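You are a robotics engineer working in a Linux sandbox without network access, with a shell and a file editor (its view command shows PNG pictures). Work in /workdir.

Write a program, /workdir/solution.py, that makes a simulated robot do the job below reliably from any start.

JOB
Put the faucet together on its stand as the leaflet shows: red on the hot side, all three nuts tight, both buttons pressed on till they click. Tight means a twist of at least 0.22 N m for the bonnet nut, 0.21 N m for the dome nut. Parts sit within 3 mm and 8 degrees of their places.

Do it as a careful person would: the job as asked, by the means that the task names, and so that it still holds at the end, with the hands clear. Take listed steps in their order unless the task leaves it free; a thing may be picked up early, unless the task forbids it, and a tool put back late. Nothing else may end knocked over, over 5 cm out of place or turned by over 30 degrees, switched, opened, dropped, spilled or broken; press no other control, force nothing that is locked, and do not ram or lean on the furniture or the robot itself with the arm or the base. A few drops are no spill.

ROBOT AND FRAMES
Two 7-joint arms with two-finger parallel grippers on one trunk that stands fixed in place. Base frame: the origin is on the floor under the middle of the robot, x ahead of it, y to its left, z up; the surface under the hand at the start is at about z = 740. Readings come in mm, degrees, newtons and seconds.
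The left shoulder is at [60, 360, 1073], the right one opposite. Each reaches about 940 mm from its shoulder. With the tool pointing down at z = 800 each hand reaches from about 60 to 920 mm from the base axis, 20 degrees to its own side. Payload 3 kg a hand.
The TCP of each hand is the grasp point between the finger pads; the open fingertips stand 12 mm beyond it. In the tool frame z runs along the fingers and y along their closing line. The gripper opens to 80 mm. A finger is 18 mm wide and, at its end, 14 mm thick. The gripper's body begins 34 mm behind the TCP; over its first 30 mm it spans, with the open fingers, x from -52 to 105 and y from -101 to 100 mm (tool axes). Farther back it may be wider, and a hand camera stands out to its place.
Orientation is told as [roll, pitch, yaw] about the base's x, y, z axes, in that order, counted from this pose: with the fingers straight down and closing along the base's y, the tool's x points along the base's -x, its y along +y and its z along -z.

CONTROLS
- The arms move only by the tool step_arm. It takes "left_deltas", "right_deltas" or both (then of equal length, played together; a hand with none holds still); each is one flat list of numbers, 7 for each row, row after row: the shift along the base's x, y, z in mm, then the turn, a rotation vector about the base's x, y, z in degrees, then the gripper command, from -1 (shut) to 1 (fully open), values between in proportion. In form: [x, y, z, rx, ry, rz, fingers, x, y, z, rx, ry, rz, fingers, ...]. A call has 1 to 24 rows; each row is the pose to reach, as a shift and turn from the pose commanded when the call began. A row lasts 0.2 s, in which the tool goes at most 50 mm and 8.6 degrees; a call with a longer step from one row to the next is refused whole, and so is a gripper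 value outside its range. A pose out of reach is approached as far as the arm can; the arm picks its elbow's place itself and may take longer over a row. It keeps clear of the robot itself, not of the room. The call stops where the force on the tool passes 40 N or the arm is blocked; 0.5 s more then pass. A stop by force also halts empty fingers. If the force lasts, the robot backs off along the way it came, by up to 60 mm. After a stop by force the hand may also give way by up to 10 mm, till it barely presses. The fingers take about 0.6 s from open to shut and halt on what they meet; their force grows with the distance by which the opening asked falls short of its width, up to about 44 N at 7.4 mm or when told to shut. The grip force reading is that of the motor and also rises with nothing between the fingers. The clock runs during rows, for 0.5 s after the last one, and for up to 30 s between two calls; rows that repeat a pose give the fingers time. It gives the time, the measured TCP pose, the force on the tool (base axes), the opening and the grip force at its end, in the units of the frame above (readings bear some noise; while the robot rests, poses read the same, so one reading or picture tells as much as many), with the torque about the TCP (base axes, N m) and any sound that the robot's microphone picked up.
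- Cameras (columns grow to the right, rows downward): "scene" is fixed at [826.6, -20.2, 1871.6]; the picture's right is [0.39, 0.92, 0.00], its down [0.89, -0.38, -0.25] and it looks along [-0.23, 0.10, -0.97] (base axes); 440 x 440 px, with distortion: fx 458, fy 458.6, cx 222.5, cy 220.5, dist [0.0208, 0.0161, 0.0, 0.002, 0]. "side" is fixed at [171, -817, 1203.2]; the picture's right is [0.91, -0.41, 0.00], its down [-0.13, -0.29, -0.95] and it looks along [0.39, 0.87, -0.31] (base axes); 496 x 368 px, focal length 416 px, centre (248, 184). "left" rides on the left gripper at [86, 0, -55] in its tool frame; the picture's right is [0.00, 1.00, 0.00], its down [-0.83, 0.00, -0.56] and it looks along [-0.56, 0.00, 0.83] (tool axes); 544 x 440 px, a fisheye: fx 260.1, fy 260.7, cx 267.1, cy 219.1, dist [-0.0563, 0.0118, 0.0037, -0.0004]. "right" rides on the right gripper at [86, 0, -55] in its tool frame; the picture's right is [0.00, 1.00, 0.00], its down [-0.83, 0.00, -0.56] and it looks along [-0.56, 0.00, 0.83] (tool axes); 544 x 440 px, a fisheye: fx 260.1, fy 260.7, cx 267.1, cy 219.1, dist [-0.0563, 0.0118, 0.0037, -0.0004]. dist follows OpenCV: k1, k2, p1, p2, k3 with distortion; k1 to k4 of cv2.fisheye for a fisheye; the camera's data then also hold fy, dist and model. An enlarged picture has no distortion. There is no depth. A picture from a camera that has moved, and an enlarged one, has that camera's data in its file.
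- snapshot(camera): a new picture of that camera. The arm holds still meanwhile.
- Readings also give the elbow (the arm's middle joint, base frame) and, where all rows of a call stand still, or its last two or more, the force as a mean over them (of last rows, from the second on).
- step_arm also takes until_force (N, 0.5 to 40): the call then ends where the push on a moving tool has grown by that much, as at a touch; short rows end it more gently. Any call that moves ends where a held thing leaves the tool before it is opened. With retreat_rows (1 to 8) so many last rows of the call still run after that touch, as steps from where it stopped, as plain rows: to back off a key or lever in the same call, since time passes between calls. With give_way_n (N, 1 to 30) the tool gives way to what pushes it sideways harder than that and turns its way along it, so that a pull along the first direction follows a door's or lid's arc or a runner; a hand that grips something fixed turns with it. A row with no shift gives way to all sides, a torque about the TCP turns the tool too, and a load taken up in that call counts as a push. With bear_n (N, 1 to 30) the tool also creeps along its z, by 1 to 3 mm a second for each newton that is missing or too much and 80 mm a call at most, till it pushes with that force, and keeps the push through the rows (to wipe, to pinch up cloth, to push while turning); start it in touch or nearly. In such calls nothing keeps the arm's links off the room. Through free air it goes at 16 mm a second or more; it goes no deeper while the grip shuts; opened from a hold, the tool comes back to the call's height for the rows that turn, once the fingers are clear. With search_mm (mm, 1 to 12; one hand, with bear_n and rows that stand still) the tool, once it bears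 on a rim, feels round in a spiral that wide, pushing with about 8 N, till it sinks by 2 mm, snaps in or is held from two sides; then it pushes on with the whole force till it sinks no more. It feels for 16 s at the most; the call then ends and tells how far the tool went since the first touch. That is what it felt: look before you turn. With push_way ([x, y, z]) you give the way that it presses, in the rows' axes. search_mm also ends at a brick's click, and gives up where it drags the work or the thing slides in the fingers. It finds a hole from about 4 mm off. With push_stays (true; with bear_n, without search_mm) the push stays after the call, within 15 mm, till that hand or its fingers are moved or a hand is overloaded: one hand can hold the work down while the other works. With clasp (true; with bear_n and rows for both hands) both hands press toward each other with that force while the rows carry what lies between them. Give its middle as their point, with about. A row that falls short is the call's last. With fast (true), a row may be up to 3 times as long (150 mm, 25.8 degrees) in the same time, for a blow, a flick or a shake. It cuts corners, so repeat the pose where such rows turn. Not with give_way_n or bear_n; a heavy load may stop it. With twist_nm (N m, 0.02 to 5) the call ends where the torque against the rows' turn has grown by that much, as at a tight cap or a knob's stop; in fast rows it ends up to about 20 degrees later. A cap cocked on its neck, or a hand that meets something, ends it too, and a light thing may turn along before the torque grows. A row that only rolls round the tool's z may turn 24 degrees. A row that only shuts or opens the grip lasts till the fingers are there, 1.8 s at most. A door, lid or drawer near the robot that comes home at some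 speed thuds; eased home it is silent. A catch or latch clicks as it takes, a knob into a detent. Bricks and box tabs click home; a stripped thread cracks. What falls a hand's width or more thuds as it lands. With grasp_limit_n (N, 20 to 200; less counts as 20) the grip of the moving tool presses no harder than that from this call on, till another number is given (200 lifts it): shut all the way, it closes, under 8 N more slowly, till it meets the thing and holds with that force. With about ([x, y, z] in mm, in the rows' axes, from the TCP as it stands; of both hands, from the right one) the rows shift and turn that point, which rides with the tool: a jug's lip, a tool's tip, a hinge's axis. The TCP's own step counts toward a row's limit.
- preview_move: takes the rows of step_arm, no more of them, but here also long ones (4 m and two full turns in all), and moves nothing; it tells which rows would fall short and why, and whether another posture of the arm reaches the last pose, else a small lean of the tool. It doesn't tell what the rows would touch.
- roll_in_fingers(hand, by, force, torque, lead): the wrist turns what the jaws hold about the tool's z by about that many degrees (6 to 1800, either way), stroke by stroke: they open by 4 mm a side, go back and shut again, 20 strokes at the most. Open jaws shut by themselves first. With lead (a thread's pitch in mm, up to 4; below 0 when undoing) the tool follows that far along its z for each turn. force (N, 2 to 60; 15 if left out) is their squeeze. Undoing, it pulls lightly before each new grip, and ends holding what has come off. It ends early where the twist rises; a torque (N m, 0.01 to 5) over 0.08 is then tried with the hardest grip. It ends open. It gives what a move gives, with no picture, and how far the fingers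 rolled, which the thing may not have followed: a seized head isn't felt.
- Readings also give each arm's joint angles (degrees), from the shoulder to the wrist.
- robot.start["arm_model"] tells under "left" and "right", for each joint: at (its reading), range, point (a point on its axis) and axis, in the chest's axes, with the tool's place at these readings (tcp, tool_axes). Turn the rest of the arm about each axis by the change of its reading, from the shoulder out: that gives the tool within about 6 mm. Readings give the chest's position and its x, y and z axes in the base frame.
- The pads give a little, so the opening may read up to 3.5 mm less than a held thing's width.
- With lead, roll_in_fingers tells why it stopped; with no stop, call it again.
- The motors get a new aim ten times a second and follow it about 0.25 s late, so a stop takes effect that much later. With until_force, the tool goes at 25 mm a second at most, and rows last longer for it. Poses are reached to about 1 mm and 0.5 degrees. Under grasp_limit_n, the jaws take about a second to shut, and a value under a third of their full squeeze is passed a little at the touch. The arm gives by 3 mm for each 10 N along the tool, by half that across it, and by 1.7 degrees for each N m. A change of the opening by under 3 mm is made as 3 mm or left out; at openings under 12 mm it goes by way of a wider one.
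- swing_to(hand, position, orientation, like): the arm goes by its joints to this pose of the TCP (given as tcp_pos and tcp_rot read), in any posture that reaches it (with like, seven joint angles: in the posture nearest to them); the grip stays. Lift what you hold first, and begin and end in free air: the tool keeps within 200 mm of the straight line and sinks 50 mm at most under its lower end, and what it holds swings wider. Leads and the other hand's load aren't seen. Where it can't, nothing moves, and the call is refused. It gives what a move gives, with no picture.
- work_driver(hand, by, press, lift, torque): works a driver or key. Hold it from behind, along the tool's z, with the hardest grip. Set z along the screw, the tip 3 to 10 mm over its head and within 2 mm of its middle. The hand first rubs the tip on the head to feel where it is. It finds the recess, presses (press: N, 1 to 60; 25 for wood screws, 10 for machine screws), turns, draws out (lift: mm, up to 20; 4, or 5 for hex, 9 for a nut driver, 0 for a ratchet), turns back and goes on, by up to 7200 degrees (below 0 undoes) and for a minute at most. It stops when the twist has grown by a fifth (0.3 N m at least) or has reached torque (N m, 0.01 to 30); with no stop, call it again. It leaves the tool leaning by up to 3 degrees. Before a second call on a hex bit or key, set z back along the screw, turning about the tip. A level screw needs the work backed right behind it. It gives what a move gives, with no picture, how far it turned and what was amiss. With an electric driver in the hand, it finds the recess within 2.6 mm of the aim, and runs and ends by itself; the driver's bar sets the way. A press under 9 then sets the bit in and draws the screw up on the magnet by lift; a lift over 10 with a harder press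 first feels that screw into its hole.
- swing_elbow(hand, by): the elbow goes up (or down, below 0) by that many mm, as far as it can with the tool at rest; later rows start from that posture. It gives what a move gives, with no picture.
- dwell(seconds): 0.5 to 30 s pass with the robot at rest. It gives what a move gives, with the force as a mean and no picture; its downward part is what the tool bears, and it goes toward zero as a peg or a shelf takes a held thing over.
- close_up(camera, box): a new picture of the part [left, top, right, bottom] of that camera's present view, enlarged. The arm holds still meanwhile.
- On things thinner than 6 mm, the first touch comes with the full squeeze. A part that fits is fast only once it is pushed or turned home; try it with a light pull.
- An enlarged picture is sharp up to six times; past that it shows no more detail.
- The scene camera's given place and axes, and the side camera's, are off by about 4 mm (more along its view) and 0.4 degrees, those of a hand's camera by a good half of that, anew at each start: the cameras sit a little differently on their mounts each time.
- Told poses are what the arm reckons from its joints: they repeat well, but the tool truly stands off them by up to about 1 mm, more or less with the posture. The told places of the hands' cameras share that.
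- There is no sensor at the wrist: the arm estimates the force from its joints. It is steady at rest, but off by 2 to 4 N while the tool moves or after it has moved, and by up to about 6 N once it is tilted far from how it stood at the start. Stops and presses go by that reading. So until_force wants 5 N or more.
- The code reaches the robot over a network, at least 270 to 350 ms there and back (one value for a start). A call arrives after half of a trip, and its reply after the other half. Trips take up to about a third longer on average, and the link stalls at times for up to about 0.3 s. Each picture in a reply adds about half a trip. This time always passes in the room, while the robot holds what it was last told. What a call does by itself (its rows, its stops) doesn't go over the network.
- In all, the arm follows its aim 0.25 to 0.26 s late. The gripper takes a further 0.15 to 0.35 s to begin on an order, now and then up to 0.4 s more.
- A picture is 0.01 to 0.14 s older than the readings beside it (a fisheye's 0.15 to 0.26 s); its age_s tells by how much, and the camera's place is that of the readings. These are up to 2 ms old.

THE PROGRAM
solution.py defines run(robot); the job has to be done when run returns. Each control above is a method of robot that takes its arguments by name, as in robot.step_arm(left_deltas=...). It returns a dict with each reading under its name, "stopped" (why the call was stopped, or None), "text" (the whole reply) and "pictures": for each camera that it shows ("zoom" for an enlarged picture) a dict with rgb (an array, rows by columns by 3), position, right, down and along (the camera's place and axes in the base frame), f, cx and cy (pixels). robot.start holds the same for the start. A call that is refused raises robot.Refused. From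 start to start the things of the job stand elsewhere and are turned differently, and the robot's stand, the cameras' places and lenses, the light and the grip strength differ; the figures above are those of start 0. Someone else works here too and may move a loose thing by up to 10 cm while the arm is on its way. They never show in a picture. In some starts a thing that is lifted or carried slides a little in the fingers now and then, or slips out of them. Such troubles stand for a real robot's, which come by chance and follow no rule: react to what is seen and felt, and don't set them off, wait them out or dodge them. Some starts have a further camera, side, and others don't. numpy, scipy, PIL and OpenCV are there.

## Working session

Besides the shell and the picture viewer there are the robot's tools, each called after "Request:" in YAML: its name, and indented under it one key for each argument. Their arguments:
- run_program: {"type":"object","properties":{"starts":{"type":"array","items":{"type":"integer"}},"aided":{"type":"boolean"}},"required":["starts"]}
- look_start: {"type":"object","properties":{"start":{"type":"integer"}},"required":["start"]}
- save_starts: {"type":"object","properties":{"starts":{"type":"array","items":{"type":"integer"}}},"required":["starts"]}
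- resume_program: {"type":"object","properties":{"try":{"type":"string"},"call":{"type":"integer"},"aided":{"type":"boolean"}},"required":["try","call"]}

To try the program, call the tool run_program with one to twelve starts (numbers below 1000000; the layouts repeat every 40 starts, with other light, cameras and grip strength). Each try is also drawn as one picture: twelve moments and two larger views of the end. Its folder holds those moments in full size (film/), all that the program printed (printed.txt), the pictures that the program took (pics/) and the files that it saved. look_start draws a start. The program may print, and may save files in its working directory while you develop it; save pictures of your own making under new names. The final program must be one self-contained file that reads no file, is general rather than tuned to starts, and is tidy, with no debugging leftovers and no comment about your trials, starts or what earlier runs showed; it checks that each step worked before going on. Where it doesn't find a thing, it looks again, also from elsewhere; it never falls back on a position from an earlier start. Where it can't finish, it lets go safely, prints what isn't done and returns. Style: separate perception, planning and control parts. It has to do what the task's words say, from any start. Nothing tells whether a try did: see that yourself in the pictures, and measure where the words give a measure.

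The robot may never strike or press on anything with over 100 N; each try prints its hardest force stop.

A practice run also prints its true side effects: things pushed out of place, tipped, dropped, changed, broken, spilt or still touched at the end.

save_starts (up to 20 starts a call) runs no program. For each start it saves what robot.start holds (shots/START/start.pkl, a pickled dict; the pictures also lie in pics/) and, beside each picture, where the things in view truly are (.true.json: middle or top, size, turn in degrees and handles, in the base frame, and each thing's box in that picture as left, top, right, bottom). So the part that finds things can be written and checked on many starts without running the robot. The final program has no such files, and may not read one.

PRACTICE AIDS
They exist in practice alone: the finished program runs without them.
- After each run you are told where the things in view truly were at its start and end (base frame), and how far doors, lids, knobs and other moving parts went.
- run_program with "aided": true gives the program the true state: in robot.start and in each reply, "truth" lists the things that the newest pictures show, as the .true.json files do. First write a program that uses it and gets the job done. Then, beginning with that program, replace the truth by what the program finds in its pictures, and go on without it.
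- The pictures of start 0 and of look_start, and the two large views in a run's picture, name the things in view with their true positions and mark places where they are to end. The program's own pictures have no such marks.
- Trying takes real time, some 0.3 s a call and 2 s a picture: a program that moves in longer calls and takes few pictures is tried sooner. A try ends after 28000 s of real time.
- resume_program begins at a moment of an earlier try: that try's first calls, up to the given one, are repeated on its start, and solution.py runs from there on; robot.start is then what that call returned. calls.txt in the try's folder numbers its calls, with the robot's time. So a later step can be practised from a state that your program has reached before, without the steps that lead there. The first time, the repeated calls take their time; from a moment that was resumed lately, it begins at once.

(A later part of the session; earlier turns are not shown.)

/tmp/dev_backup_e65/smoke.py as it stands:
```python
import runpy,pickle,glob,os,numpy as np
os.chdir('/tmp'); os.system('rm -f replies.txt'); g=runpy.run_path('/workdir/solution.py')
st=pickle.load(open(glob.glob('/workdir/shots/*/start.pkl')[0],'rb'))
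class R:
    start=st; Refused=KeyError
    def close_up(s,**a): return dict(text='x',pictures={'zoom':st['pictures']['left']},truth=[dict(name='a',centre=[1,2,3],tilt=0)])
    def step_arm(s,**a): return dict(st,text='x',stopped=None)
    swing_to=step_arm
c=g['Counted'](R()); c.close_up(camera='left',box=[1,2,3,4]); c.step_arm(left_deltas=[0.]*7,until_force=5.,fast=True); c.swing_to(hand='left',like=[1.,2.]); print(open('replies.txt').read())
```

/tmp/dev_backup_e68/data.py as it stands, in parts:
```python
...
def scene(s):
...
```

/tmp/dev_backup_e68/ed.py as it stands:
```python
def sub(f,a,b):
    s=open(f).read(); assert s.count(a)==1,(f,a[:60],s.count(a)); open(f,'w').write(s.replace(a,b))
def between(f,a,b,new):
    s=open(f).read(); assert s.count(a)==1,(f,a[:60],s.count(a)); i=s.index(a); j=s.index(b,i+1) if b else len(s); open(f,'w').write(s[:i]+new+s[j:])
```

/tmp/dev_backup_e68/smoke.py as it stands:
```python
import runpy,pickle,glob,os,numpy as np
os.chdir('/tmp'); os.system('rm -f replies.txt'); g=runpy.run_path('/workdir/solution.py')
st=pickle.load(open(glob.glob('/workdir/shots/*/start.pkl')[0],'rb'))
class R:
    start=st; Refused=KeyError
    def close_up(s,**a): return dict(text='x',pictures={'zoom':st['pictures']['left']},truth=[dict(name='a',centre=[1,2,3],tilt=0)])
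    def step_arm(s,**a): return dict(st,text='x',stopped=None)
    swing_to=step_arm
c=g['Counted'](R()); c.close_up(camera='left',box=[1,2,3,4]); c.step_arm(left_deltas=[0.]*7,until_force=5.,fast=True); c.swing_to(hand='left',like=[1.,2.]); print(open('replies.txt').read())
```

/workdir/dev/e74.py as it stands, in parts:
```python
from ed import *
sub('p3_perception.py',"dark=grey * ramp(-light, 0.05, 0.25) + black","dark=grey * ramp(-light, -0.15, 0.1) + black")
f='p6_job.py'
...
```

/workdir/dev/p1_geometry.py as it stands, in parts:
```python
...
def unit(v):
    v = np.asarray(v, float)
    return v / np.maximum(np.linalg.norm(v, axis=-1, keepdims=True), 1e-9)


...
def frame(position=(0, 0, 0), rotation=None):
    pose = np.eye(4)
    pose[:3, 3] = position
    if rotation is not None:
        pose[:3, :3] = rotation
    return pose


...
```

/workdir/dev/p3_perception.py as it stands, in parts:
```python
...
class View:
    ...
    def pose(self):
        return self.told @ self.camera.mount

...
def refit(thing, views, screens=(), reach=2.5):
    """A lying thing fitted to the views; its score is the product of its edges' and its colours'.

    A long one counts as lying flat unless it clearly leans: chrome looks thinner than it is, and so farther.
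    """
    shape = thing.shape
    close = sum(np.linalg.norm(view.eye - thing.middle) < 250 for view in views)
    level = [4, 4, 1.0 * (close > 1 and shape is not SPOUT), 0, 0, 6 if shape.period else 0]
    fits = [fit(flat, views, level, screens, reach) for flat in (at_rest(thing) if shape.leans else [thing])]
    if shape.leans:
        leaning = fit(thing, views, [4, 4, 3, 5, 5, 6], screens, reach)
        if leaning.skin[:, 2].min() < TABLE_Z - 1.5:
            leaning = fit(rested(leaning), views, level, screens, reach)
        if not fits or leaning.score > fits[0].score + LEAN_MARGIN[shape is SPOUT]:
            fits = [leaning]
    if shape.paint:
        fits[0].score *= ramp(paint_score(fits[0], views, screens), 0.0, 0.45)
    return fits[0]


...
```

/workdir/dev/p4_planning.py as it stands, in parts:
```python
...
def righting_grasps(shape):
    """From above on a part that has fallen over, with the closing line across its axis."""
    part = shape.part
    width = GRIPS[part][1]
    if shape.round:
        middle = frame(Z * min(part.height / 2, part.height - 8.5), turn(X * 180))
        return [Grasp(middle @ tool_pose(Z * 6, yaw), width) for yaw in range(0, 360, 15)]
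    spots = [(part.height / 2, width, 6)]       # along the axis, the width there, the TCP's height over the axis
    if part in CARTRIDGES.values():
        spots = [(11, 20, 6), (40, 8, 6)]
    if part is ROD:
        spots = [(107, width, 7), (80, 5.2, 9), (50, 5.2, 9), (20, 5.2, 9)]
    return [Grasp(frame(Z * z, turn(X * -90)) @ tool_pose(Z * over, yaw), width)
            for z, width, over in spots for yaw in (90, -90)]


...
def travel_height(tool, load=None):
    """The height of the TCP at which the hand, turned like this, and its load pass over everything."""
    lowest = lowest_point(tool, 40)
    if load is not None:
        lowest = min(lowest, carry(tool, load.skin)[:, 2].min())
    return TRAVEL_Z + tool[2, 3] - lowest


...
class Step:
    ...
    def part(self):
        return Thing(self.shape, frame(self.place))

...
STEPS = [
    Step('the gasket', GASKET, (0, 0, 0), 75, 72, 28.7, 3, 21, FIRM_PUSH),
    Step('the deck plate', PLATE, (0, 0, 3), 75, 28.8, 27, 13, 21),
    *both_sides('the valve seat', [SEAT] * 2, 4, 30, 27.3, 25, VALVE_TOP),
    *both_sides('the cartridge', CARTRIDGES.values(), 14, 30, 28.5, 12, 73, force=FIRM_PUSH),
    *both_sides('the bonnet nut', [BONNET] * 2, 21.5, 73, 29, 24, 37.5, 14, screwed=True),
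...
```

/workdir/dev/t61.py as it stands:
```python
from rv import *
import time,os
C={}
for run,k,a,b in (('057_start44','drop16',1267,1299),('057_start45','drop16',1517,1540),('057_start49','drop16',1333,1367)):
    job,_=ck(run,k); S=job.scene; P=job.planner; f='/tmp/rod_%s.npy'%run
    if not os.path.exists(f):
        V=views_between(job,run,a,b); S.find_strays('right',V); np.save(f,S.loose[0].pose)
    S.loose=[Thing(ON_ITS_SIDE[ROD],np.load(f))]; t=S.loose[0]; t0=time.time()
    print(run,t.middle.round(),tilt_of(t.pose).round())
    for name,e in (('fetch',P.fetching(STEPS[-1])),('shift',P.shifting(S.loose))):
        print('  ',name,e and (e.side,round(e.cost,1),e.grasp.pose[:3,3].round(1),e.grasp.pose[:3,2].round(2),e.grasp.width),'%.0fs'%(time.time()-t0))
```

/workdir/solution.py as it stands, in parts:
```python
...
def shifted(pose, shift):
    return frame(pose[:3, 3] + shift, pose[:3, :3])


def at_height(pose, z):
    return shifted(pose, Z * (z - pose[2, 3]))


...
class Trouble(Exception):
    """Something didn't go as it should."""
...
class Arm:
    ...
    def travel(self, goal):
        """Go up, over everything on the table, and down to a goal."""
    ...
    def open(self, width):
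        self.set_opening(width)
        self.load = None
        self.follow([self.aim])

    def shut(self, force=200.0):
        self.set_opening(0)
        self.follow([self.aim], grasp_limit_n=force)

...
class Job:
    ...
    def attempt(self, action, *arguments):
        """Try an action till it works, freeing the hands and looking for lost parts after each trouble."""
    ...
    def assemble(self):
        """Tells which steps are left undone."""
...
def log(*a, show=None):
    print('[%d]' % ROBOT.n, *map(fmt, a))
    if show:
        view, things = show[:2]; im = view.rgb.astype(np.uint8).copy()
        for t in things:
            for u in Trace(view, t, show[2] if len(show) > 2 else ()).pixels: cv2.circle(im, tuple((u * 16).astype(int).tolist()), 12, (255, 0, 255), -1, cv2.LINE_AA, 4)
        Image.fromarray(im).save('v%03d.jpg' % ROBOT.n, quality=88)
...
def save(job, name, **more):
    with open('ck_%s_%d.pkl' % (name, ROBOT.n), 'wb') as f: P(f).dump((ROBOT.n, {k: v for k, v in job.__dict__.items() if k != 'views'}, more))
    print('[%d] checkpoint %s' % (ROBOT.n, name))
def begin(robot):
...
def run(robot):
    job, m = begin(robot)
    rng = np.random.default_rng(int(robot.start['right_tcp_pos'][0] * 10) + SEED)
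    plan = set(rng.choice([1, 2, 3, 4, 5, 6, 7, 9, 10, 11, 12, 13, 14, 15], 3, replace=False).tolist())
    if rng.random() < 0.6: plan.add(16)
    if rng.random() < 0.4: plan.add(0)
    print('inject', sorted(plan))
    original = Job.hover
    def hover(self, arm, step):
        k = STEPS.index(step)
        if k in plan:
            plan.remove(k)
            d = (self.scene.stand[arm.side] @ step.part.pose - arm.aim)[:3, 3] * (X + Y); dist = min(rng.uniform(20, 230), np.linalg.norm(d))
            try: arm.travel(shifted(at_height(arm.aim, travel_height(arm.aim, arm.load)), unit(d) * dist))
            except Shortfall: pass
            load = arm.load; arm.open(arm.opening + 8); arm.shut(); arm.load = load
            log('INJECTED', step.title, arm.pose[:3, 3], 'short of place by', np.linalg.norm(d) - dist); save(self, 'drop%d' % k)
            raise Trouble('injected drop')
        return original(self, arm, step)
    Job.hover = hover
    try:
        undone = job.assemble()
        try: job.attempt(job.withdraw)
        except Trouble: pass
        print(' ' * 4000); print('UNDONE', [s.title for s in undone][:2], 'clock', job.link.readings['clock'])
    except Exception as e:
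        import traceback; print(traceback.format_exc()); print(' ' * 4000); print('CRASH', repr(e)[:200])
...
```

```bash
cd /workdir/dev; export OMP_NUM_THREADS=1; cat > e76.py <<'E'
from ed import *
f='p3_perception.py'
sub(f,"""        if not fits or leaning.score""","""        if shape.part.round:        # its x stays level
            axis, level_way = leaning.pose[:3, 2], unit(np.cross(Z, leaning.pose[:3, 2]))
            leaning.pose = frame(leaning.position, np.stack([level_way, np.cross(axis, level_way), axis], 1))
        if not fits or leaning.score""")
E
python e76.py; rm /tmp/rod_*.npy; python t61.py | cut -c1-200; cat build.py; cat x45.py | head -30
```

```text
057_start44 [ 657. -223.  756.] 85.0
   fetch None 5s
   shift None 5s
057_start45 [ 816. -131.  746.] 88.0
   fetch None 2s
   shift ('right', np.float64(50.8), array([-0. ,  9.2, 48.8]), array([ 0.  , -0.98,  0.21]), 5.2) 2s
057_start49 [ 675. -350.  758.] 101.0
   fetch None 2s
   shift ('right', np.float64(44.8), array([  0.,   7., 107.]), array([ 0., -1., -0.]), 14.6) 2s
import glob,sys,base64
d='/workdir/dev/'
src=''.join(open(f).read().rstrip()+'\n\n\n' for f in sorted(glob.glob(d+'p[0-9]_*.py')))
ck=''
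if len(sys.argv)>2:
    f=glob.glob('/workdir/runs/%s*/ck_%s_*.pkl'%(sys.argv[2],sys.argv[3]))[0]; print(f)
    ck=base64.b64encode(open(f,'rb').read()).decode()
open('/workdir/solution.py','w').write(src+open(d+'harness.py').read()+'CHECKPOINT=%r\n'%ck+open(d+sys.argv[1]).read())

def run(robot):
  try:
    job, m = begin(robot); step = STEPS[9]; width = 28
    for a in job.arms: print(a.pose[:3, 3], a.aim[:3, 3]); a.aim = a.commanded = a.pose
    arm, home = job.approach(job.planner.holding(step, 63), width + 9, 'x'); arm.move(home)
    def at(a): return home @ frame(rotation=turn(Z * (a - 45)))
    def series(angles):
        T = []
        for a in angles: arm.follow([at(a)]); T.append((-arm.reading('wrist_torque') @ arm.pose[:3, 2], rotvec_of(arm.pose[:3, :3].T @ arm.aim[:3, :3])[2] / 1.7, arm.opening))
        return np.array(T).T
    angles = np.arange(2, 91, 2.0)
    for k in range(2):
        arm.move(at(0)); dry = series(angles); print('dry', dry.mean(1), dry.std(1))
        arm.move(at(0)); arm.shut(); print('grip', arm.reading('gripper_force')); T = series(angles); print(T[0] - dry[0].mean()); print(T[1] - dry[1].mean()); print(T[2]); arm.open(width + 9)
    arm.move(home)
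    for k, tq in enumerate((0.21, 0.26, 0.32, 0.45)):
        r = ROBOT.roll_in_fingers(hand=arm.side, by=60, force=60, torque=tq, lead=1.5); job.link.readings.update(r); arm.aim = arm.commanded = arm.pose
        print(tq, extra(r)[:700]); arm.open(width + 9); arm.move(home)
  except Exception as e:
        import traceback; print(traceback.format_exc())
  print(' ' * 4000); print('end')
```

```bash
cd /workdir/dev; export OMP_NUM_THREADS=1; sed -i 's/(80, 5.2, 9), (50, 5.2, 9), (20, 5.2, 9)/(80, 5.2, 10), (50, 5.2, 10), (20, 5.2, 10)/' p4_planning.py; python t61.py | cut -c1-150 | grep shift; cat > xdrop.py <<'E'
def run(robot):
    job, m = begin(robot)
    rng = np.random.default_rng(int(robot.start['right_tcp_pos'][0] * 10) + SEED)
    steps = set(rng.choice([0, 1, 4, 5, 6, 7, 10, 11], 4, replace=False).tolist()) | {8}
    if rng.random() < 0.5: steps.add(16)
    plan = {k: 'low' if rng.random() < 0.35 else 'high' for k in steps}
    print('inject', plan)
    fetch, pick, now = Job.fetch, Job.pick, [None]
    def new_fetch(self, step):
        now[0] = None
        try:
            now[0] = STEPS.index(step); return fetch(self, step)
        finally: now[0] = None
    def new_pick(self, errand):
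        arm, k = pick(self, errand), now[0]
        if k in plan and arm.load.shape.part is STEPS[k].shape:
            step, how = STEPS[k], plan.pop(k)
            d = (self.scene.stand[arm.side] @ step.part.pose - arm.aim)[:3, 3] * (X + Y); dist = min(rng.uniform(0, 250), np.linalg.norm(d)) * (how == 'high')
            if how == 'high':
                try: arm.travel(shifted(at_height(arm.aim, travel_height(arm.aim, arm.load)), unit(d) * dist))
                except Shortfall: pass
            load = arm.load; arm.open(arm.opening + 8); arm.shut(); arm.load = load
            log('INJECTED', step.title, how, arm.pose[:3, 3], 'short of place by', np.linalg.norm(d) - dist); save(self, 'drop%d' % k)
            if np.linalg.norm(d) - dist > 10 or k == 8: raise Trouble('injected drop')
        return arm
    Job.fetch, Job.pick = new_fetch, new_pick
    try:
        undone = job.assemble()
        try: job.attempt(job.withdraw)
        except Trouble: pass
        print(' ' * 4000); print('UNDONE', [s.title for s in undone][:2], 'clock', job.link.readings['clock'])
    except Exception as e:
        import traceback; print(traceback.format_exc()); print(' ' * 4000); print('CRASH', repr(e)[:200])
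SEED = 1
E
python build.py xdrop.py; python smoke.py | head -3; python -m pyflakes ../solution.py 2>/dev/null | head
```

```text
   shift None 5s
   shift ('right', np.float64(50.4), array([-0. ,  9.9, 48.8]), array([ 0.  , -0.98,  0.21]), 5.2) 2s
   shift ('right', np.float64(44.8), array([  0.,   7., 107.]), array([ 0., -1., -0.]), 14.6) 2s
1 close_up l
   truth []
2 step_arm l rows1 [0.0, 0.0, 0.0, 0.0, 0.0, 0.0, 0.0] {'until_force': 5.0, 'fast': True} -> [498.3, 264.7, 1145.9] [0.0, 0.0, 0.0] F[0.0, 0.0, 0.0] o80.0 j[5, -20, 7, 129, 2, 71, 10] x
```

Request:
run_program:
  starts: [52,54,55,56,57,58,59,86,88,93]
  aided: true

```text
start 52: the simulator could not run this start; take another

start 54: the program ran to its end; ended at 1493 s after 622 calls; force stops 1, the hardest at 40 N; side effects: none; picture: runs/058_start54/film.png
truly, at the start (base frame, mm): deck gasket middle [702.0, 381.0, 759.0], turned -74.0 degrees; deck plate middle [817.0, 476.0, 756.0], turned 14.0 degrees; valve seat middle [821.0, 102.0, 745.0], turned 132.0 degrees; red cartridge middle [488.0, 88.0, 770.0], turned 173.0 degrees; trim sleeve middle [640.0, -232.0, 755.0], turned 175.0 degrees; faucet handle middle [568.0, -156.0, 752.0], turned 78.0 degrees; valve seat middle [739.0, 179.0, 745.0], turned -176.0 degrees; blue cartridge middle [605.0, 480.0, 770.0], turned -153.0 degrees; trim sleeve middle [762.0, 78.0, 755.0], turned -16.0 degrees; faucet handle middle [380.0, -27.0, 752.0], turned -3.0 degrees; faucet spout middle [854.0, -179.0, 753.0], turned 169.0 degrees; lift rod middle [700.0, -58.0, 810.0], turned -90.0 degrees; bonnet nut middle [765.0, 255.0, 748.0], turned -19.0 degrees; red index button middle [579.0, -316.0, 745.0], turned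 85.0 degrees; bonnet nut middle [465.0, 291.0, 748.0], turned -151.0 degrees; blue index button middle [692.0, -130.0, 745.0], turned 42.0 degrees
truly, at the end (base frame, mm): deck gasket middle [629.0, 101.0, 791.0], turned -90.0 degrees; deck plate middle [628.0, 100.0, 800.0], turned -91.0 degrees; valve seat middle [625.0, 49.0, 799.0], turned -31.0 degrees; red cartridge middle [519.0, 123.0, 750.0], turned 22.0 degrees; trim sleeve middle [640.0, -232.0, 755.0], turned 175.0 degrees; faucet handle middle [568.0, -156.0, 752.0], turned 78.0 degrees; valve seat middle [625.0, 151.0, 799.0], turned -101.0 degrees; blue cartridge middle [469.0, 20.0, 770.0], turned 146.0 degrees; trim sleeve middle [762.0, 78.0, 755.0], turned -16.0 degrees; faucet handle middle [380.0, -27.0, 752.0], turned -3.0 degrees; faucet spout middle [408.0, -202.0, 753.0], turned -30.0 degrees; lift rod middle [700.0, -58.0, 810.0], turned -90.0 degrees; bonnet nut middle [765.0, 255.0, 748.0], turned -19.0 degrees; red index button middle [579.0, -316.0, 745.0], turned 85.0 degrees; bonnet nut middle [465.0, 291.0, 748.0], turned -151.0 degrees; blue index button middle [692.0, -130.0, 745.0], turned 42.0 degrees
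                                                                                                                                                                                                                                                                                                                                                                                                                                                                                                                                                                                                                                                                                                                                                                                                                                                                                                                                                                                                                                                                                                                                                                                                                                                                                                                                                                                                                                                                                                                                                                                                                                                                                                                                                                                                                                                                                                                                                                                                                                                                                                                                                                                                                                                                                                                                                                                                                                                                                                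           
UNDONE ['the cartridge on the hot side', 'the cartridge on the cold side'] clock 1492.4

start 55: the program ran to its end; ended at 3449 s after 1501 calls; force stops 0; side effects: fc skirt0 on the floor; picture: runs/058_start55/film.png
truly, at the start (base frame, mm): deck gasket middle [697.0, 181.0, 759.0], turned -91.0 degrees; deck plate middle [559.0, 95.0, 747.0], turned 120.0 degrees; valve seat middle [398.0, -55.0, 745.0], turned 87.0 degrees; red cartridge middle [799.0, -65.0, 770.0], turned -50.0 degrees; trim sleeve middle [516.0, -309.0, 755.0], turned -108.0 degrees; faucet handle middle [649.0, -485.0, 752.0], turned -177.0 degrees; valve seat middle [508.0, 67.0, 745.0], turned 91.0 degrees; blue cartridge middle [373.0, 43.0, 770.0], turned -176.0 degrees; trim sleeve middle [749.0, -187.0, 755.0], turned 62.0 degrees; faucet handle middle [729.0, -545.0, 752.0], turned -161.0 degrees; faucet spout middle [566.0, -326.0, 753.0], turned -110.0 degrees; lift rod middle [786.0, -297.0, 810.0], turned -74.0 degrees; bonnet nut middle [472.0, -64.0, 748.0], turned -71.0 degrees; red index button middle [592.0, -439.0, 745.0], turned 34.0 degrees; bonnet nut middle [721.0, 37.0, 748.0], turned -84.0 degrees; blue index button middle [807.0, -396.0, 745.0], turned 36.0 degrees
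truly, at the end (base frame, mm): deck gasket middle [629.0, -100.0, 791.0], turned -90.0 degrees; deck plate middle [628.0, -101.0, 800.0], turned -90.0 degrees; valve seat middle [624.0, -151.0, 799.0], turned 60.0 degrees; red cartridge middle [625.0, -49.0, 833.0], turned -39.0 degrees; trim sleeve middle [302.0, 100.0, 15.0], turned 55.0 degrees; faucet handle middle [649.0, -485.0, 752.0], turned -177.0 degrees; valve seat middle [625.0, -50.0, 799.0], turned 75.0 degrees; blue cartridge middle [626.0, -151.0, 833.0], turned 157.0 degrees; trim sleeve middle [626.0, -48.0, 818.0], turned -12.0 degrees; faucet handle middle [729.0, -545.0, 752.0], turned -161.0 degrees; faucet spout middle [582.0, -99.0, 839.0], turned -92.0 degrees; lift rod middle [786.0, -297.0, 810.0], turned -74.0 degrees; bonnet nut middle [625.0, -49.0, 820.0], turned -80.0 degrees; red index button middle [592.0, -439.0, 745.0], turned 34.0 degrees; bonnet nut middle [625.0, -151.0, 819.0], turned -85.0 degrees; blue index button middle [807.0, -396.0, 745.0], turned 36.0 degrees
                                                                                                                                                                                                                                                                                                                                                                                                                                                                                                                                                                                                                                                                                                                                                                                                                                                                                                                                                                                                                                                                                                                                                                                                                                                                                                                                                                          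                                                                                                                                                                                                                                                                                                                                                                                                                                                                                                                                                                                                                                                                                                                                                                                                                                                                                                                                                                                                                                                                                                                                  
UNDONE ['the trim sleeve on the cold side', 'the handle on the hot side'] clock 3448.4

start 56: the program ran to its end; ended at 2244 s after 1002 calls; force stops 0; side effects: none; picture: runs/058_start56/film.png
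truly, at the start (base frame, mm): deck gasket middle [675.0, 331.0, 759.0], turned -87.0 degrees; deck plate middle [918.0, 368.0, 747.0], turned -95.0 degrees; valve seat middle [803.0, 56.0, 745.0], turned 59.0 degrees; red cartridge middle [581.0, 416.0, 770.0], turned -113.0 degrees; trim sleeve middle [640.0, -244.0, 755.0], turned 2.0 degrees; faucet handle middle [574.0, -195.0, 752.0], turned -92.0 degrees; valve seat middle [494.0, -9.0, 745.0], turned 179.0 degrees; blue cartridge middle [769.0, 454.0, 770.0], turned -80.0 degrees; trim sleeve middle [881.0, 23.0, 755.0], turned -23.0 degrees; faucet handle middle [740.0, -350.0, 752.0], turned 123.0 degrees; faucet spout middle [784.0, 154.0, 753.0], turned -160.0 degrees; lift rod middle [881.0, -163.0, 810.0], turned -106.0 degrees; bonnet nut middle [451.0, 236.0, 748.0], turned 16.0 degrees; red index button middle [576.0, -91.0, 745.0], turned 132.0 degrees; bonnet nut middle [589.0, 196.0, 748.0], turned -93.0 degrees; blue index button middle [877.0, -234.0, 745.0], turned 145.0 degrees
truly, at the end (base frame, mm): deck gasket middle [679.0, 50.0, 791.0], turned -90.0 degrees; deck plate middle [679.0, 50.0, 800.0], turned -90.0 degrees; valve seat middle [675.0, -1.0, 799.0], turned 138.0 degrees; red cartridge middle [675.0, 101.0, 833.0], turned 78.0 degrees; trim sleeve middle [640.0, -244.0, 755.0], turned 2.0 degrees; faucet handle middle [574.0, -195.0, 752.0], turned -92.0 degrees; valve seat middle [674.0, 101.0, 799.0], turned -158.0 degrees; blue cartridge middle [675.0, -2.0, 833.0], turned -143.0 degrees; trim sleeve middle [450.0, 118.0, 755.0], turned -113.0 degrees; faucet handle middle [740.0, -350.0, 752.0], turned 123.0 degrees; faucet spout middle [784.0, 154.0, 753.0], turned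 -160.0 degrees; lift rod middle [881.0, -163.0, 810.0], turned -106.0 degrees; bonnet nut middle [628.0, 58.0, 753.0], turned -11.0 degrees; red index button middle [576.0, -91.0, 745.0], turned 132.0 degrees; bonnet nut middle [675.0, 101.0, 820.0], turned 25.0 degrees; blue index button middle [451.0, -2.0, 745.0], turned -125.0 degrees
                                                                                                                                                                                                                                                                                                                                                                                                                                                                                                                                                                                                                                                                                                                                                                                                                                                                                                                                                                                                                                                                                                                                                                                                                                                                                                                                                                                                                                                                                                                                                                                                                                                                                                                                                                                                                                                                                                                                                                                                                                                                                                                                          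                                                                                                                                                                                                                                                                                                                                                                                    
UNDONE ['the bonnet nut on the cold side', 'the spout'] clock 2244.2

start 57: the program ran to its end; ended at 1713 s after 709 calls; force stops 0; side effects: none; picture: runs/058_start57/film.png
truly, at the start (base frame, mm): deck gasket middle [710.0, 374.0, 759.0], turned -65.0 degrees; deck plate middle [850.0, 459.0, 757.0], turned 5.0 degrees; valve seat middle [724.0, 205.0, 745.0], turned 73.0 degrees; red cartridge middle [587.0, 443.0, 770.0], turned -51.0 degrees; trim sleeve middle [480.0, 117.0, 755.0], turned 16.0 degrees; faucet handle middle [809.0, 31.0, 752.0], turned -127.0 degrees; valve seat middle [537.0, 1.0, 745.0], turned -92.0 degrees; blue cartridge middle [801.0, 148.0, 770.0], turned 77.0 degrees; trim sleeve middle [550.0, -281.0, 755.0], turned -168.0 degrees; faucet handle middle [628.0, -371.0, 752.0], turned 171.0 degrees; faucet spout middle [398.0, -67.0, 753.0], turned -163.0 degrees; lift rod middle [721.0, -130.0, 810.0], turned -77.0 degrees; bonnet nut middle [514.0, 424.0, 748.0], turned 69.0 degrees; red index button middle [896.0, -230.0, 745.0], turned -177.0 degrees; bonnet nut middle [728.0, 71.0, 748.0], turned 1.0 degrees; blue index button middle [528.0, -134.0, 745.0], turned 96.0 degrees
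truly, at the end (base frame, mm): deck gasket middle [629.0, 101.0, 792.0], turned -90.0 degrees; deck plate middle [628.0, 100.0, 800.0], turned -90.0 degrees; valve seat middle [626.0, 49.0, 799.0], turned 156.0 degrees; red cartridge middle [626.0, 151.0, 833.0], turned -81.0 degrees; trim sleeve middle [411.0, 81.0, 755.0], turned 20.0 degrees; faucet handle middle [450.0, 199.0, 752.0], turned 154.0 degrees; valve seat middle [624.0, 151.0, 799.0], turned -154.0 degrees; blue cartridge middle [707.0, -90.0, 750.0], turned 97.0 degrees; trim sleeve middle [550.0, -281.0, 755.0], turned -168.0 degrees; faucet handle middle [628.0, -371.0, 752.0], turned 171.0 degrees; faucet spout middle [398.0, -67.0, 753.0], turned -163.0 degrees; lift rod middle [721.0, -130.0, 810.0], turned -77.0 degrees; bonnet nut middle [514.0, 424.0, 748.0], turned 69.0 degrees; red index button middle [450.0, -180.0, 745.0], turned -83.0 degrees; bonnet nut middle [728.0, 72.0, 748.0], turned 2.0 degrees; blue index button middle [528.0, -134.0, 745.0], turned 96.0 degrees
                                                                                                                                                                                                                                                                                                                                                                                                                                                                                                                                                                                                                                                                                                                                                                                                                                                                                                                                                                                                                                                                                                                                                                                                                                                                                                                                                                                 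                                                                                                                                                                                                                                                                                                                                                                                                                                                                                                                                                                                                                                                                                                                                                                                                                                                                                                                                                                                                                                                                                                                         
UNDONE ['the cartridge on the cold side', 'the bonnet nut on the hot side'] clock 1713.1

start 58: the simulator could not run this start; take another

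start 59: the program ran to its end; ended at 3487 s after 1447 calls; force stops 0; side effects: none; picture: runs/058_start59/film.png
truly, at the start (base frame, mm): deck gasket middle [646.0, 374.0, 759.0], turned -86.0 degrees; deck plate middle [541.0, 406.0, 747.0], turned 84.0 degrees; valve seat middle [454.0, 243.0, 745.0], turned -3.0 degrees; red cartridge middle [758.0, 207.0, 770.0], turned 135.0 degrees; trim sleeve middle [885.0, -205.0, 755.0], turned -82.0 degrees; faucet handle middle [569.0, -252.0, 752.0], turned -111.0 degrees; valve seat middle [408.0, 67.0, 745.0], turned 54.0 degrees; blue cartridge middle [769.0, 153.0, 770.0], turned 40.0 degrees; trim sleeve middle [466.0, -102.0, 755.0], turned -128.0 degrees; faucet handle middle [587.0, -327.0, 752.0], turned 98.0 degrees; faucet spout middle [776.0, 43.0, 753.0], turned -178.0 degrees; lift rod middle [741.0, -117.0, 810.0], turned -90.0 degrees; bonnet nut middle [832.0, 192.0, 748.0], turned -32.0 degrees; red index button middle [701.0, -300.0, 745.0], turned 114.0 degrees; bonnet nut middle [603.0, 501.0, 748.0], turned 27.0 degrees; blue index button middle [828.0, -172.0, 745.0], turned 67.0 degrees
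truly, at the end (base frame, mm): deck gasket middle [629.0, 99.0, 791.0], turned 90.0 degrees; deck plate middle [629.0, 101.0, 800.0], turned -90.0 degrees; valve seat middle [625.0, 49.0, 799.0], turned -17.0 degrees; red cartridge middle [625.0, 151.0, 833.0], turned -72.0 degrees; trim sleeve middle [449.0, 20.0, 755.0], turned 37.0 degrees; faucet handle middle [569.0, -252.0, 752.0], turned -111.0 degrees; valve seat middle [625.0, 151.0, 799.0], turned 84.0 degrees; blue cartridge middle [626.0, 49.0, 833.0], turned 40.0 degrees; trim sleeve middle [466.0, -102.0, 755.0], turned -128.0 degrees; faucet handle middle [587.0, -327.0, 752.0], turned 98.0 degrees; faucet spout middle [475.0, 177.0, 763.0], turned 120.0 degrees; lift rod middle [741.0, -117.0, 810.0], turned -90.0 degrees; bonnet nut middle [625.0, 49.0, 820.0], turned -78.0 degrees; red index button middle [701.0, -300.0, 745.0], turned 114.0 degrees; bonnet nut middle [625.0, 151.0, 820.0], turned -39.0 degrees; blue index button middle [828.0, -172.0, 745.0], turned 67.0 degrees
                                                                                                                                                                                                                                                                                                                                                                                                                                                                                                                                                                                                                                                                                                                                                                                                                                                                                                                                                                                                                                                                                                                                                                                                                                                                                                                                                                                   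                                                                                                                                                                                                                                                                                                                                                                                                                                                                                                                                                                                                                                                                                                                                                                                                                                                                                                                                                                                                                                                                                                                                                              
UNDONE ['the spout', 'the dome nut'] clock 3486.4

start 86: the program ran to its end; ended at 2591 s after 1210 calls; force stops 0; side effects: none; picture: runs/058_start86/film.png
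truly, at the start (base frame, mm): deck gasket middle [761.0, 311.0, 759.0], turned -119.0 degrees; deck plate middle [407.0, 243.0, 747.0], turned -121.0 degrees; valve seat middle [502.0, 120.0, 745.0], turned 4.0 degrees; red cartridge middle [699.0, 171.0, 770.0], turned -110.0 degrees; trim sleeve middle [748.0, -464.0, 755.0], turned 145.0 degrees; faucet handle middle [509.0, -156.0, 752.0], turned 167.0 degrees; valve seat middle [520.0, -63.0, 745.0], turned 172.0 degrees; blue cartridge middle [517.0, 33.0, 770.0], turned 118.0 degrees; trim sleeve middle [728.0, -348.0, 755.0], turned -42.0 degrees; faucet handle middle [515.0, -266.0, 752.0], turned 164.0 degrees; faucet spout middle [746.0, 59.0, 753.0], turned -44.0 degrees; lift rod middle [761.0, -209.0, 810.0], turned -93.0 degrees; bonnet nut middle [635.0, 297.0, 748.0], turned 139.0 degrees; red index button middle [712.0, -107.0, 745.0], turned 143.0 degrees; bonnet nut middle [352.0, 242.0, 748.0], turned -54.0 degrees; blue index button middle [827.0, -146.0, 745.0], turned 27.0 degrees
truly, at the end (base frame, mm): deck gasket middle [629.0, -1.0, 791.0], turned -90.0 degrees; deck plate middle [628.0, 0.0, 800.0], turned -90.0 degrees; valve seat middle [625.0, 51.0, 799.0], turned 17.0 degrees; red cartridge middle [625.0, 51.0, 833.0], turned 78.0 degrees; trim sleeve middle [625.0, 52.0, 818.0], turned 174.0 degrees; faucet handle middle [509.0, -156.0, 752.0], turned 167.0 degrees; valve seat middle [625.0, -51.0, 799.0], turned -160.0 degrees; blue cartridge middle [625.0, -51.0, 833.0], turned 118.0 degrees; trim sleeve middle [1094.0, -554.0, 763.0], turned 50.0 degrees; faucet handle middle [515.0, -266.0, 752.0], turned 164.0 degrees; faucet spout middle [582.0, 0.0, 839.0], turned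 -90.0 degrees; lift rod middle [761.0, -209.0, 810.0], turned -93.0 degrees; bonnet nut middle [625.0, 51.0, 819.0], turned 99.0 degrees; red index button middle [712.0, -107.0, 745.0], turned 143.0 degrees; bonnet nut middle [625.0, -51.0, 820.0], turned -85.0 degrees; blue index button middle [410.0, -140.0, 745.0], turned 177.0 degrees
                                                                                                                                                                                                                                                                                                                                                                                                                                                                                                                                                                                                                                                                                                                                                                                                                                                                                                                                                                                                                                                                                                                                                                                                                                                                                                                                                                                                                                                                                                                                                                                                                                                                                                                                                                                                                                                                                                                                                                                                                                                                                                                                          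                                                                                                                                                                                                                                                                                                                                                                  
UNDONE ['the trim sleeve on the cold side', 'the handle on the hot side'] clock 2590.7

start 88: the program ran to its end; ended at 3522 s after 1797 calls; force stops 0; side effects: none; picture: runs/058_start88/film.png
truly, at the start (base frame, mm): deck gasket middle [697.0, 218.0, 759.0], turned -81.0 degrees; deck plate middle [565.0, 312.0, 747.0], turned 98.0 degrees; valve seat middle [721.0, 40.0, 745.0], turned 101.0 degrees; red cartridge middle [674.0, 343.0, 770.0], turned 42.0 degrees; trim sleeve middle [421.0, -27.0, 755.0], turned 50.0 degrees; faucet handle middle [546.0, -95.0, 752.0], turned -60.0 degrees; valve seat middle [769.0, 338.0, 745.0], turned 26.0 degrees; blue cartridge middle [736.0, -36.0, 770.0], turned -79.0 degrees; trim sleeve middle [640.0, -443.0, 755.0], turned 34.0 degrees; faucet handle middle [650.0, -342.0, 752.0], turned 26.0 degrees; faucet spout middle [400.0, -231.0, 753.0], turned -168.0 degrees; lift rod middle [810.0, -220.0, 810.0], turned -93.0 degrees; bonnet nut middle [485.0, 107.0, 748.0], turned -116.0 degrees; red index button middle [810.0, -357.0, 745.0], turned -149.0 degrees; bonnet nut middle [439.0, 397.0, 748.0], turned 118.0 degrees; blue index button middle [692.0, -26.0, 745.0], turned -103.0 degrees
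truly, at the end (base frame, mm): deck gasket middle [629.0, 0.0, 791.0], turned -90.0 degrees; deck plate middle [468.0, 254.0, 747.0], turned 125.0 degrees; valve seat middle [721.0, 40.0, 745.0], turned 101.0 degrees; red cartridge middle [674.0, 343.0, 770.0], turned 42.0 degrees; trim sleeve middle [421.0, -27.0, 755.0], turned 50.0 degrees; faucet handle middle [546.0, -95.0, 752.0], turned -60.0 degrees; valve seat middle [769.0, 338.0, 745.0], turned 26.0 degrees; blue cartridge middle [736.0, -36.0, 770.0], turned -79.0 degrees; trim sleeve middle [640.0, -443.0, 755.0], turned 34.0 degrees; faucet handle middle [650.0, -342.0, 752.0], turned 26.0 degrees; faucet spout middle [400.0, -231.0, 753.0], turned -168.0 degrees; lift rod middle [810.0, -220.0, 810.0], turned -93.0 degrees; bonnet nut middle [485.0, 107.0, 748.0], turned -116.0 degrees; red index button middle [810.0, -357.0, 745.0], turned -149.0 degrees; bonnet nut middle [439.0, 397.0, 748.0], turned 118.0 degrees; blue index button middle [692.0, -26.0, 745.0], turned -103.0 degrees
                                                                                                                                                                                                                                                                                                                                                                                                                                                                                                                                                                                                                                                                                                                                                                                                                                                                                                                                                                                                                                                                                                                                                                                                                                                                                                                                                                               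                                                                                                                                                                                                                                                                                                                                                                                                                                                                                                                                                                                                                                                                                                                                                                                                                                                                                                                                                                                                                                                                                                                                           
UNDONE ['the deck plate', 'the valve seat on the hot side'] clock 3521.5

start 93: the program ran to its end; ended at 2960 s after 1500 calls; force stops 0; side effects: none; picture: runs/058_start93/film.png
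truly, at the start (base frame, mm): deck gasket middle [670.0, 125.0, 759.0], turned -81.0 degrees; deck plate middle [730.0, -38.0, 747.0], turned -74.0 degrees; valve seat middle [494.0, 3.0, 745.0], turned 81.0 degrees; red cartridge middle [433.0, 103.0, 770.0], turned 34.0 degrees; trim sleeve middle [793.0, -335.0, 755.0], turned -174.0 degrees; faucet handle middle [755.0, -206.0, 752.0], turned 94.0 degrees; valve seat middle [868.0, 135.0, 745.0], turned -148.0 degrees; blue cartridge middle [503.0, -64.0, 770.0], turned -136.0 degrees; trim sleeve middle [655.0, -453.0, 755.0], turned 32.0 degrees; faucet handle middle [833.0, -179.0, 752.0], turned -135.0 degrees; faucet spout middle [509.0, -531.0, 753.0], turned -61.0 degrees; lift rod middle [723.0, -371.0, 810.0], turned -107.0 degrees; bonnet nut middle [574.0, 290.0, 748.0], turned -84.0 degrees; red index button middle [428.0, -135.0, 745.0], turned 0.0 degrees; bonnet nut middle [637.0, 276.0, 748.0], turned 110.0 degrees; blue index button middle [533.0, -250.0, 745.0], turned -54.0 degrees
truly, at the end (base frame, mm): deck gasket middle [629.0, -100.0, 791.0], turned -90.0 degrees; deck plate middle [628.0, -100.0, 800.0], turned -90.0 degrees; valve seat middle [626.0, -49.0, 799.0], turned 23.0 degrees; red cartridge middle [625.0, -49.0, 833.0], turned 131.0 degrees; trim sleeve middle [626.0, -150.0, 818.0], turned -162.0 degrees; faucet handle middle [626.0, -48.0, 845.0], turned 135.0 degrees; valve seat middle [624.0, -151.0, 799.0], turned 19.0 degrees; blue cartridge middle [625.0, -151.0, 833.0], turned 92.0 degrees; trim sleeve middle [626.0, -48.0, 818.0], turned 62.0 degrees; faucet handle middle [625.0, -151.0, 845.0], turned -107.0 degrees; faucet spout middle [582.0, -100.0,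 839.0], turned -91.0 degrees; lift rod middle [648.0, -99.0, 836.0], turned -91.0 degrees; bonnet nut middle [625.0, -49.0, 819.0], turned -135.0 degrees; red index button middle [625.0, -49.0, 864.0], turned 15.0 degrees; bonnet nut middle [625.0, -151.0, 819.0], turned 63.0 degrees; blue index button middle [625.0, -151.0, 864.0], turned -54.0 degrees
                                                                                                                                                                                                                                                                                                                                                                                                                                                                                                                                                                                                                                                                                                                                                                                                                                                                                                                                                                                                                                                                                                                                                                                                                                                                                                                                                                                                                                                                                                                                                                                                                                                                                                                                                                                                                                                                                                                                                                                                                                                                                                                           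                                                                                                                                                                                                                                                                                                                                                                                                                                                 
UNDONE [] clock 2959.6
```

```bash
cd /workdir/dev; for s in 54 55 56 57 59 86 88 93; do echo "== $s"; grep -a "INJECTED\|checkpoint step\|^Trouble\|BUG" ../runs/058_start$s/printed.txt | sed 's/Trouble: //; s/the //g; s/short of place.*//' | awk '/INJECTED/{printf "\n %s ", $0; next} /checkpoint step/{printf "<%s>", $3; next} /injected drop/{next} {printf "{%s}", substr($0,1,42)}' | cut -c1-420; echo; done; ls ../runs | tail -12 | tr '\n' ' '
```

```text
== 54
<step1><step2><step3><step4>
 [296] INJECTED cartridge on hot side high [572.1 126.3 946.3]  {right arm was stopped: stopped in row 20 (}{no hand can take red cartridge.}{no hand can take red cartridge.}{no hand can take red cartridge.}{red cartridge has moved.}{no hand can take red cartridge.}{red cartridge has moved.}{no hand can take red cartridge.}{no hand can take red cartridge.}{red cartridge has moved.}{no hand can take red cartridge.}

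== 55
<step1><step2><step3><step4><step5><step6>
 [316] INJECTED bonnet nut on hot side low [721.4  36.8 787.8]  <step7>
 [514] INJECTED bonnet nut on cold side high [711.4  19.2 916. ]  <step8>
 [710] INJECTED spout high [438.2 172.6 913.1]  <step9><step10>
 [1015] INJECTED trim sleeve on hot side high [ 600.8 -106.4  930.1]  <step11>{no hand can take trim sleeve.}{trim sleeve is not where it was.}{trim sleeve has moved.}{trim sleeve is not where it was.}{no hand can take trim sleeve.}{no hand can take trim sleeve.}{no hand can take trim sleeve.}{trim sleeve is not where it was.}{trim sleeve has moved.}{trim sleeve is not where it was.}{no hand can take trim sleeve.}{no

== 56
<step1><step2><step3><step4>
 [312] INJECTED cartridge on hot side high [628.2 256.  945.1]  <step5><step6>{left arm was stopped: stopped in row 6 (le}<step7>
 [650] INJECTED bonnet nut on cold side high [490.7 194.3 917.5]  {right arm was stopped: stopped in row 8 (r}{no hand can take bonnet nut.}{no hand can take bonnet nut.}{no hand can take bonnet nut.}{no hand can take bonnet nut.}{no hand can take bonnet nut.}{no hand can take bonnet nut.}{bonnet nut is not where it was.}{no hand can take bonnet nut.}{no hand can take bonnet nut.}{no hand can take bonnet nut.}

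== 57

 [56] INJECTED gasket low [710.1 373.1 800.1]  <step1>
 [160] INJECTED deck plate high [800.  450.3 927.3]  <step2><step3><step4><step5>{left arm was stopped: stopped in row 7 (le}{no hand can take blue cartridge.}{no hand can take blue cartridge.}{blue cartridge has moved.}{no hand can take blue cartridge.}{blue cartridge has moved.}{no hand can take blue cartridge.}{no hand can take blue cartridge.}{blue cartridge has moved.}{no hand can take blue cartridge.}{no hand c

== 59

 [57] INJECTED gasket high [636.4 237.3 911. ]  {fingers met something beside gasket.}{fingers missed gasket.}<step1><step2><step3><step4>
 [393] INJECTED cartridge on hot side high [644.6 160.2 946.3]  <step5><step6>
 [584] INJECTED bonnet nut on hot side low [604.  501.3 788.3]  <step7><step8>
 [910] INJECTED spout high [440.8 176.1 912.7]  {no hand can take spout.}{no hand can take spout.}{spout is not where it was.}{no hand can take spout.}{no hand can take spout.}{spout is not where it was.}{spout is not where it was.}{no hand can take spout.}{no hand can take spout.}{no hand can take spout.}{spout is not where it was.}

== 86
<step1><step2><step3><step4>
 [258] INJECTED cartridge on hot side high [672.4 127.6 945.9]  <step5>
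 [369] INJECTED cartridge on cold side high [625.2 -50.7 946. ]  <step6><step7><step8>
 [667] INJECTED spout low [408.6  52.9 785.6]  {spout has moved.}<step9><step10>
 [964] INJECTED trim sleeve on hot side high [ 711.6 -286.3  929.4]  <step11>{trim sleeve has moved.}{trim sleeve has moved.}{trim sleeve has moved.}{trim sleeve has moved.}{trim sleeve has moved.}{trim sleeve has moved.}{trim sleeve has moved.}{trim sleeve has moved.}
 [1105] INJECTED trim sleeve on cold side high [ 692.8 -231.9  919. ]  {no hand can take trim sleeve.}{trim sleeve is not where it was.}{trim sleeve is not where it was.}

== 88
<step1>
 [117] INJECTED deck plate high [567.2 299.1 911.8]  {deck plate is not where it was.}{left arm was stopped: stopped in row 6 (le}{left arm was stopped: stopped in row 2 (le}{no hand can take deck plate.}{no hand can take deck plate.}{no hand can take deck plate.}{no hand can take deck plate.}{no hand can take deck plate.}{left arm was stopped: stopped in row 3 (le}{left arm was stopped: stopped in row 4 (le}{left ar

== 93

 [57] INJECTED gasket high [654.2  48.5 910.7]  <step1><step2><step3><step4>
 [348] INJECTED cartridge on hot side high [624.2 -50.5 946. ]  {cartridge on hot side is not in its place.}<step5>
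 [495] INJECTED cartridge on cold side high [512.1 -69.4 946.5]  <step6><step7><step8>
 [902] INJECTED spout high [ 500.5 -429.5  913.8]  <step9><step10><step11>
 [1244] INJECTED trim sleeve on cold side low [ 793.4 -333.9  801.2]  <step12><step13><step14><step15><step16>{lift rod has moved.}<step17>

057_start51 057_start53 058_start52 058_start54 058_start55 058_start56 058_start57 058_start58 058_start59 058_start86 058_start88 058_start93 
```

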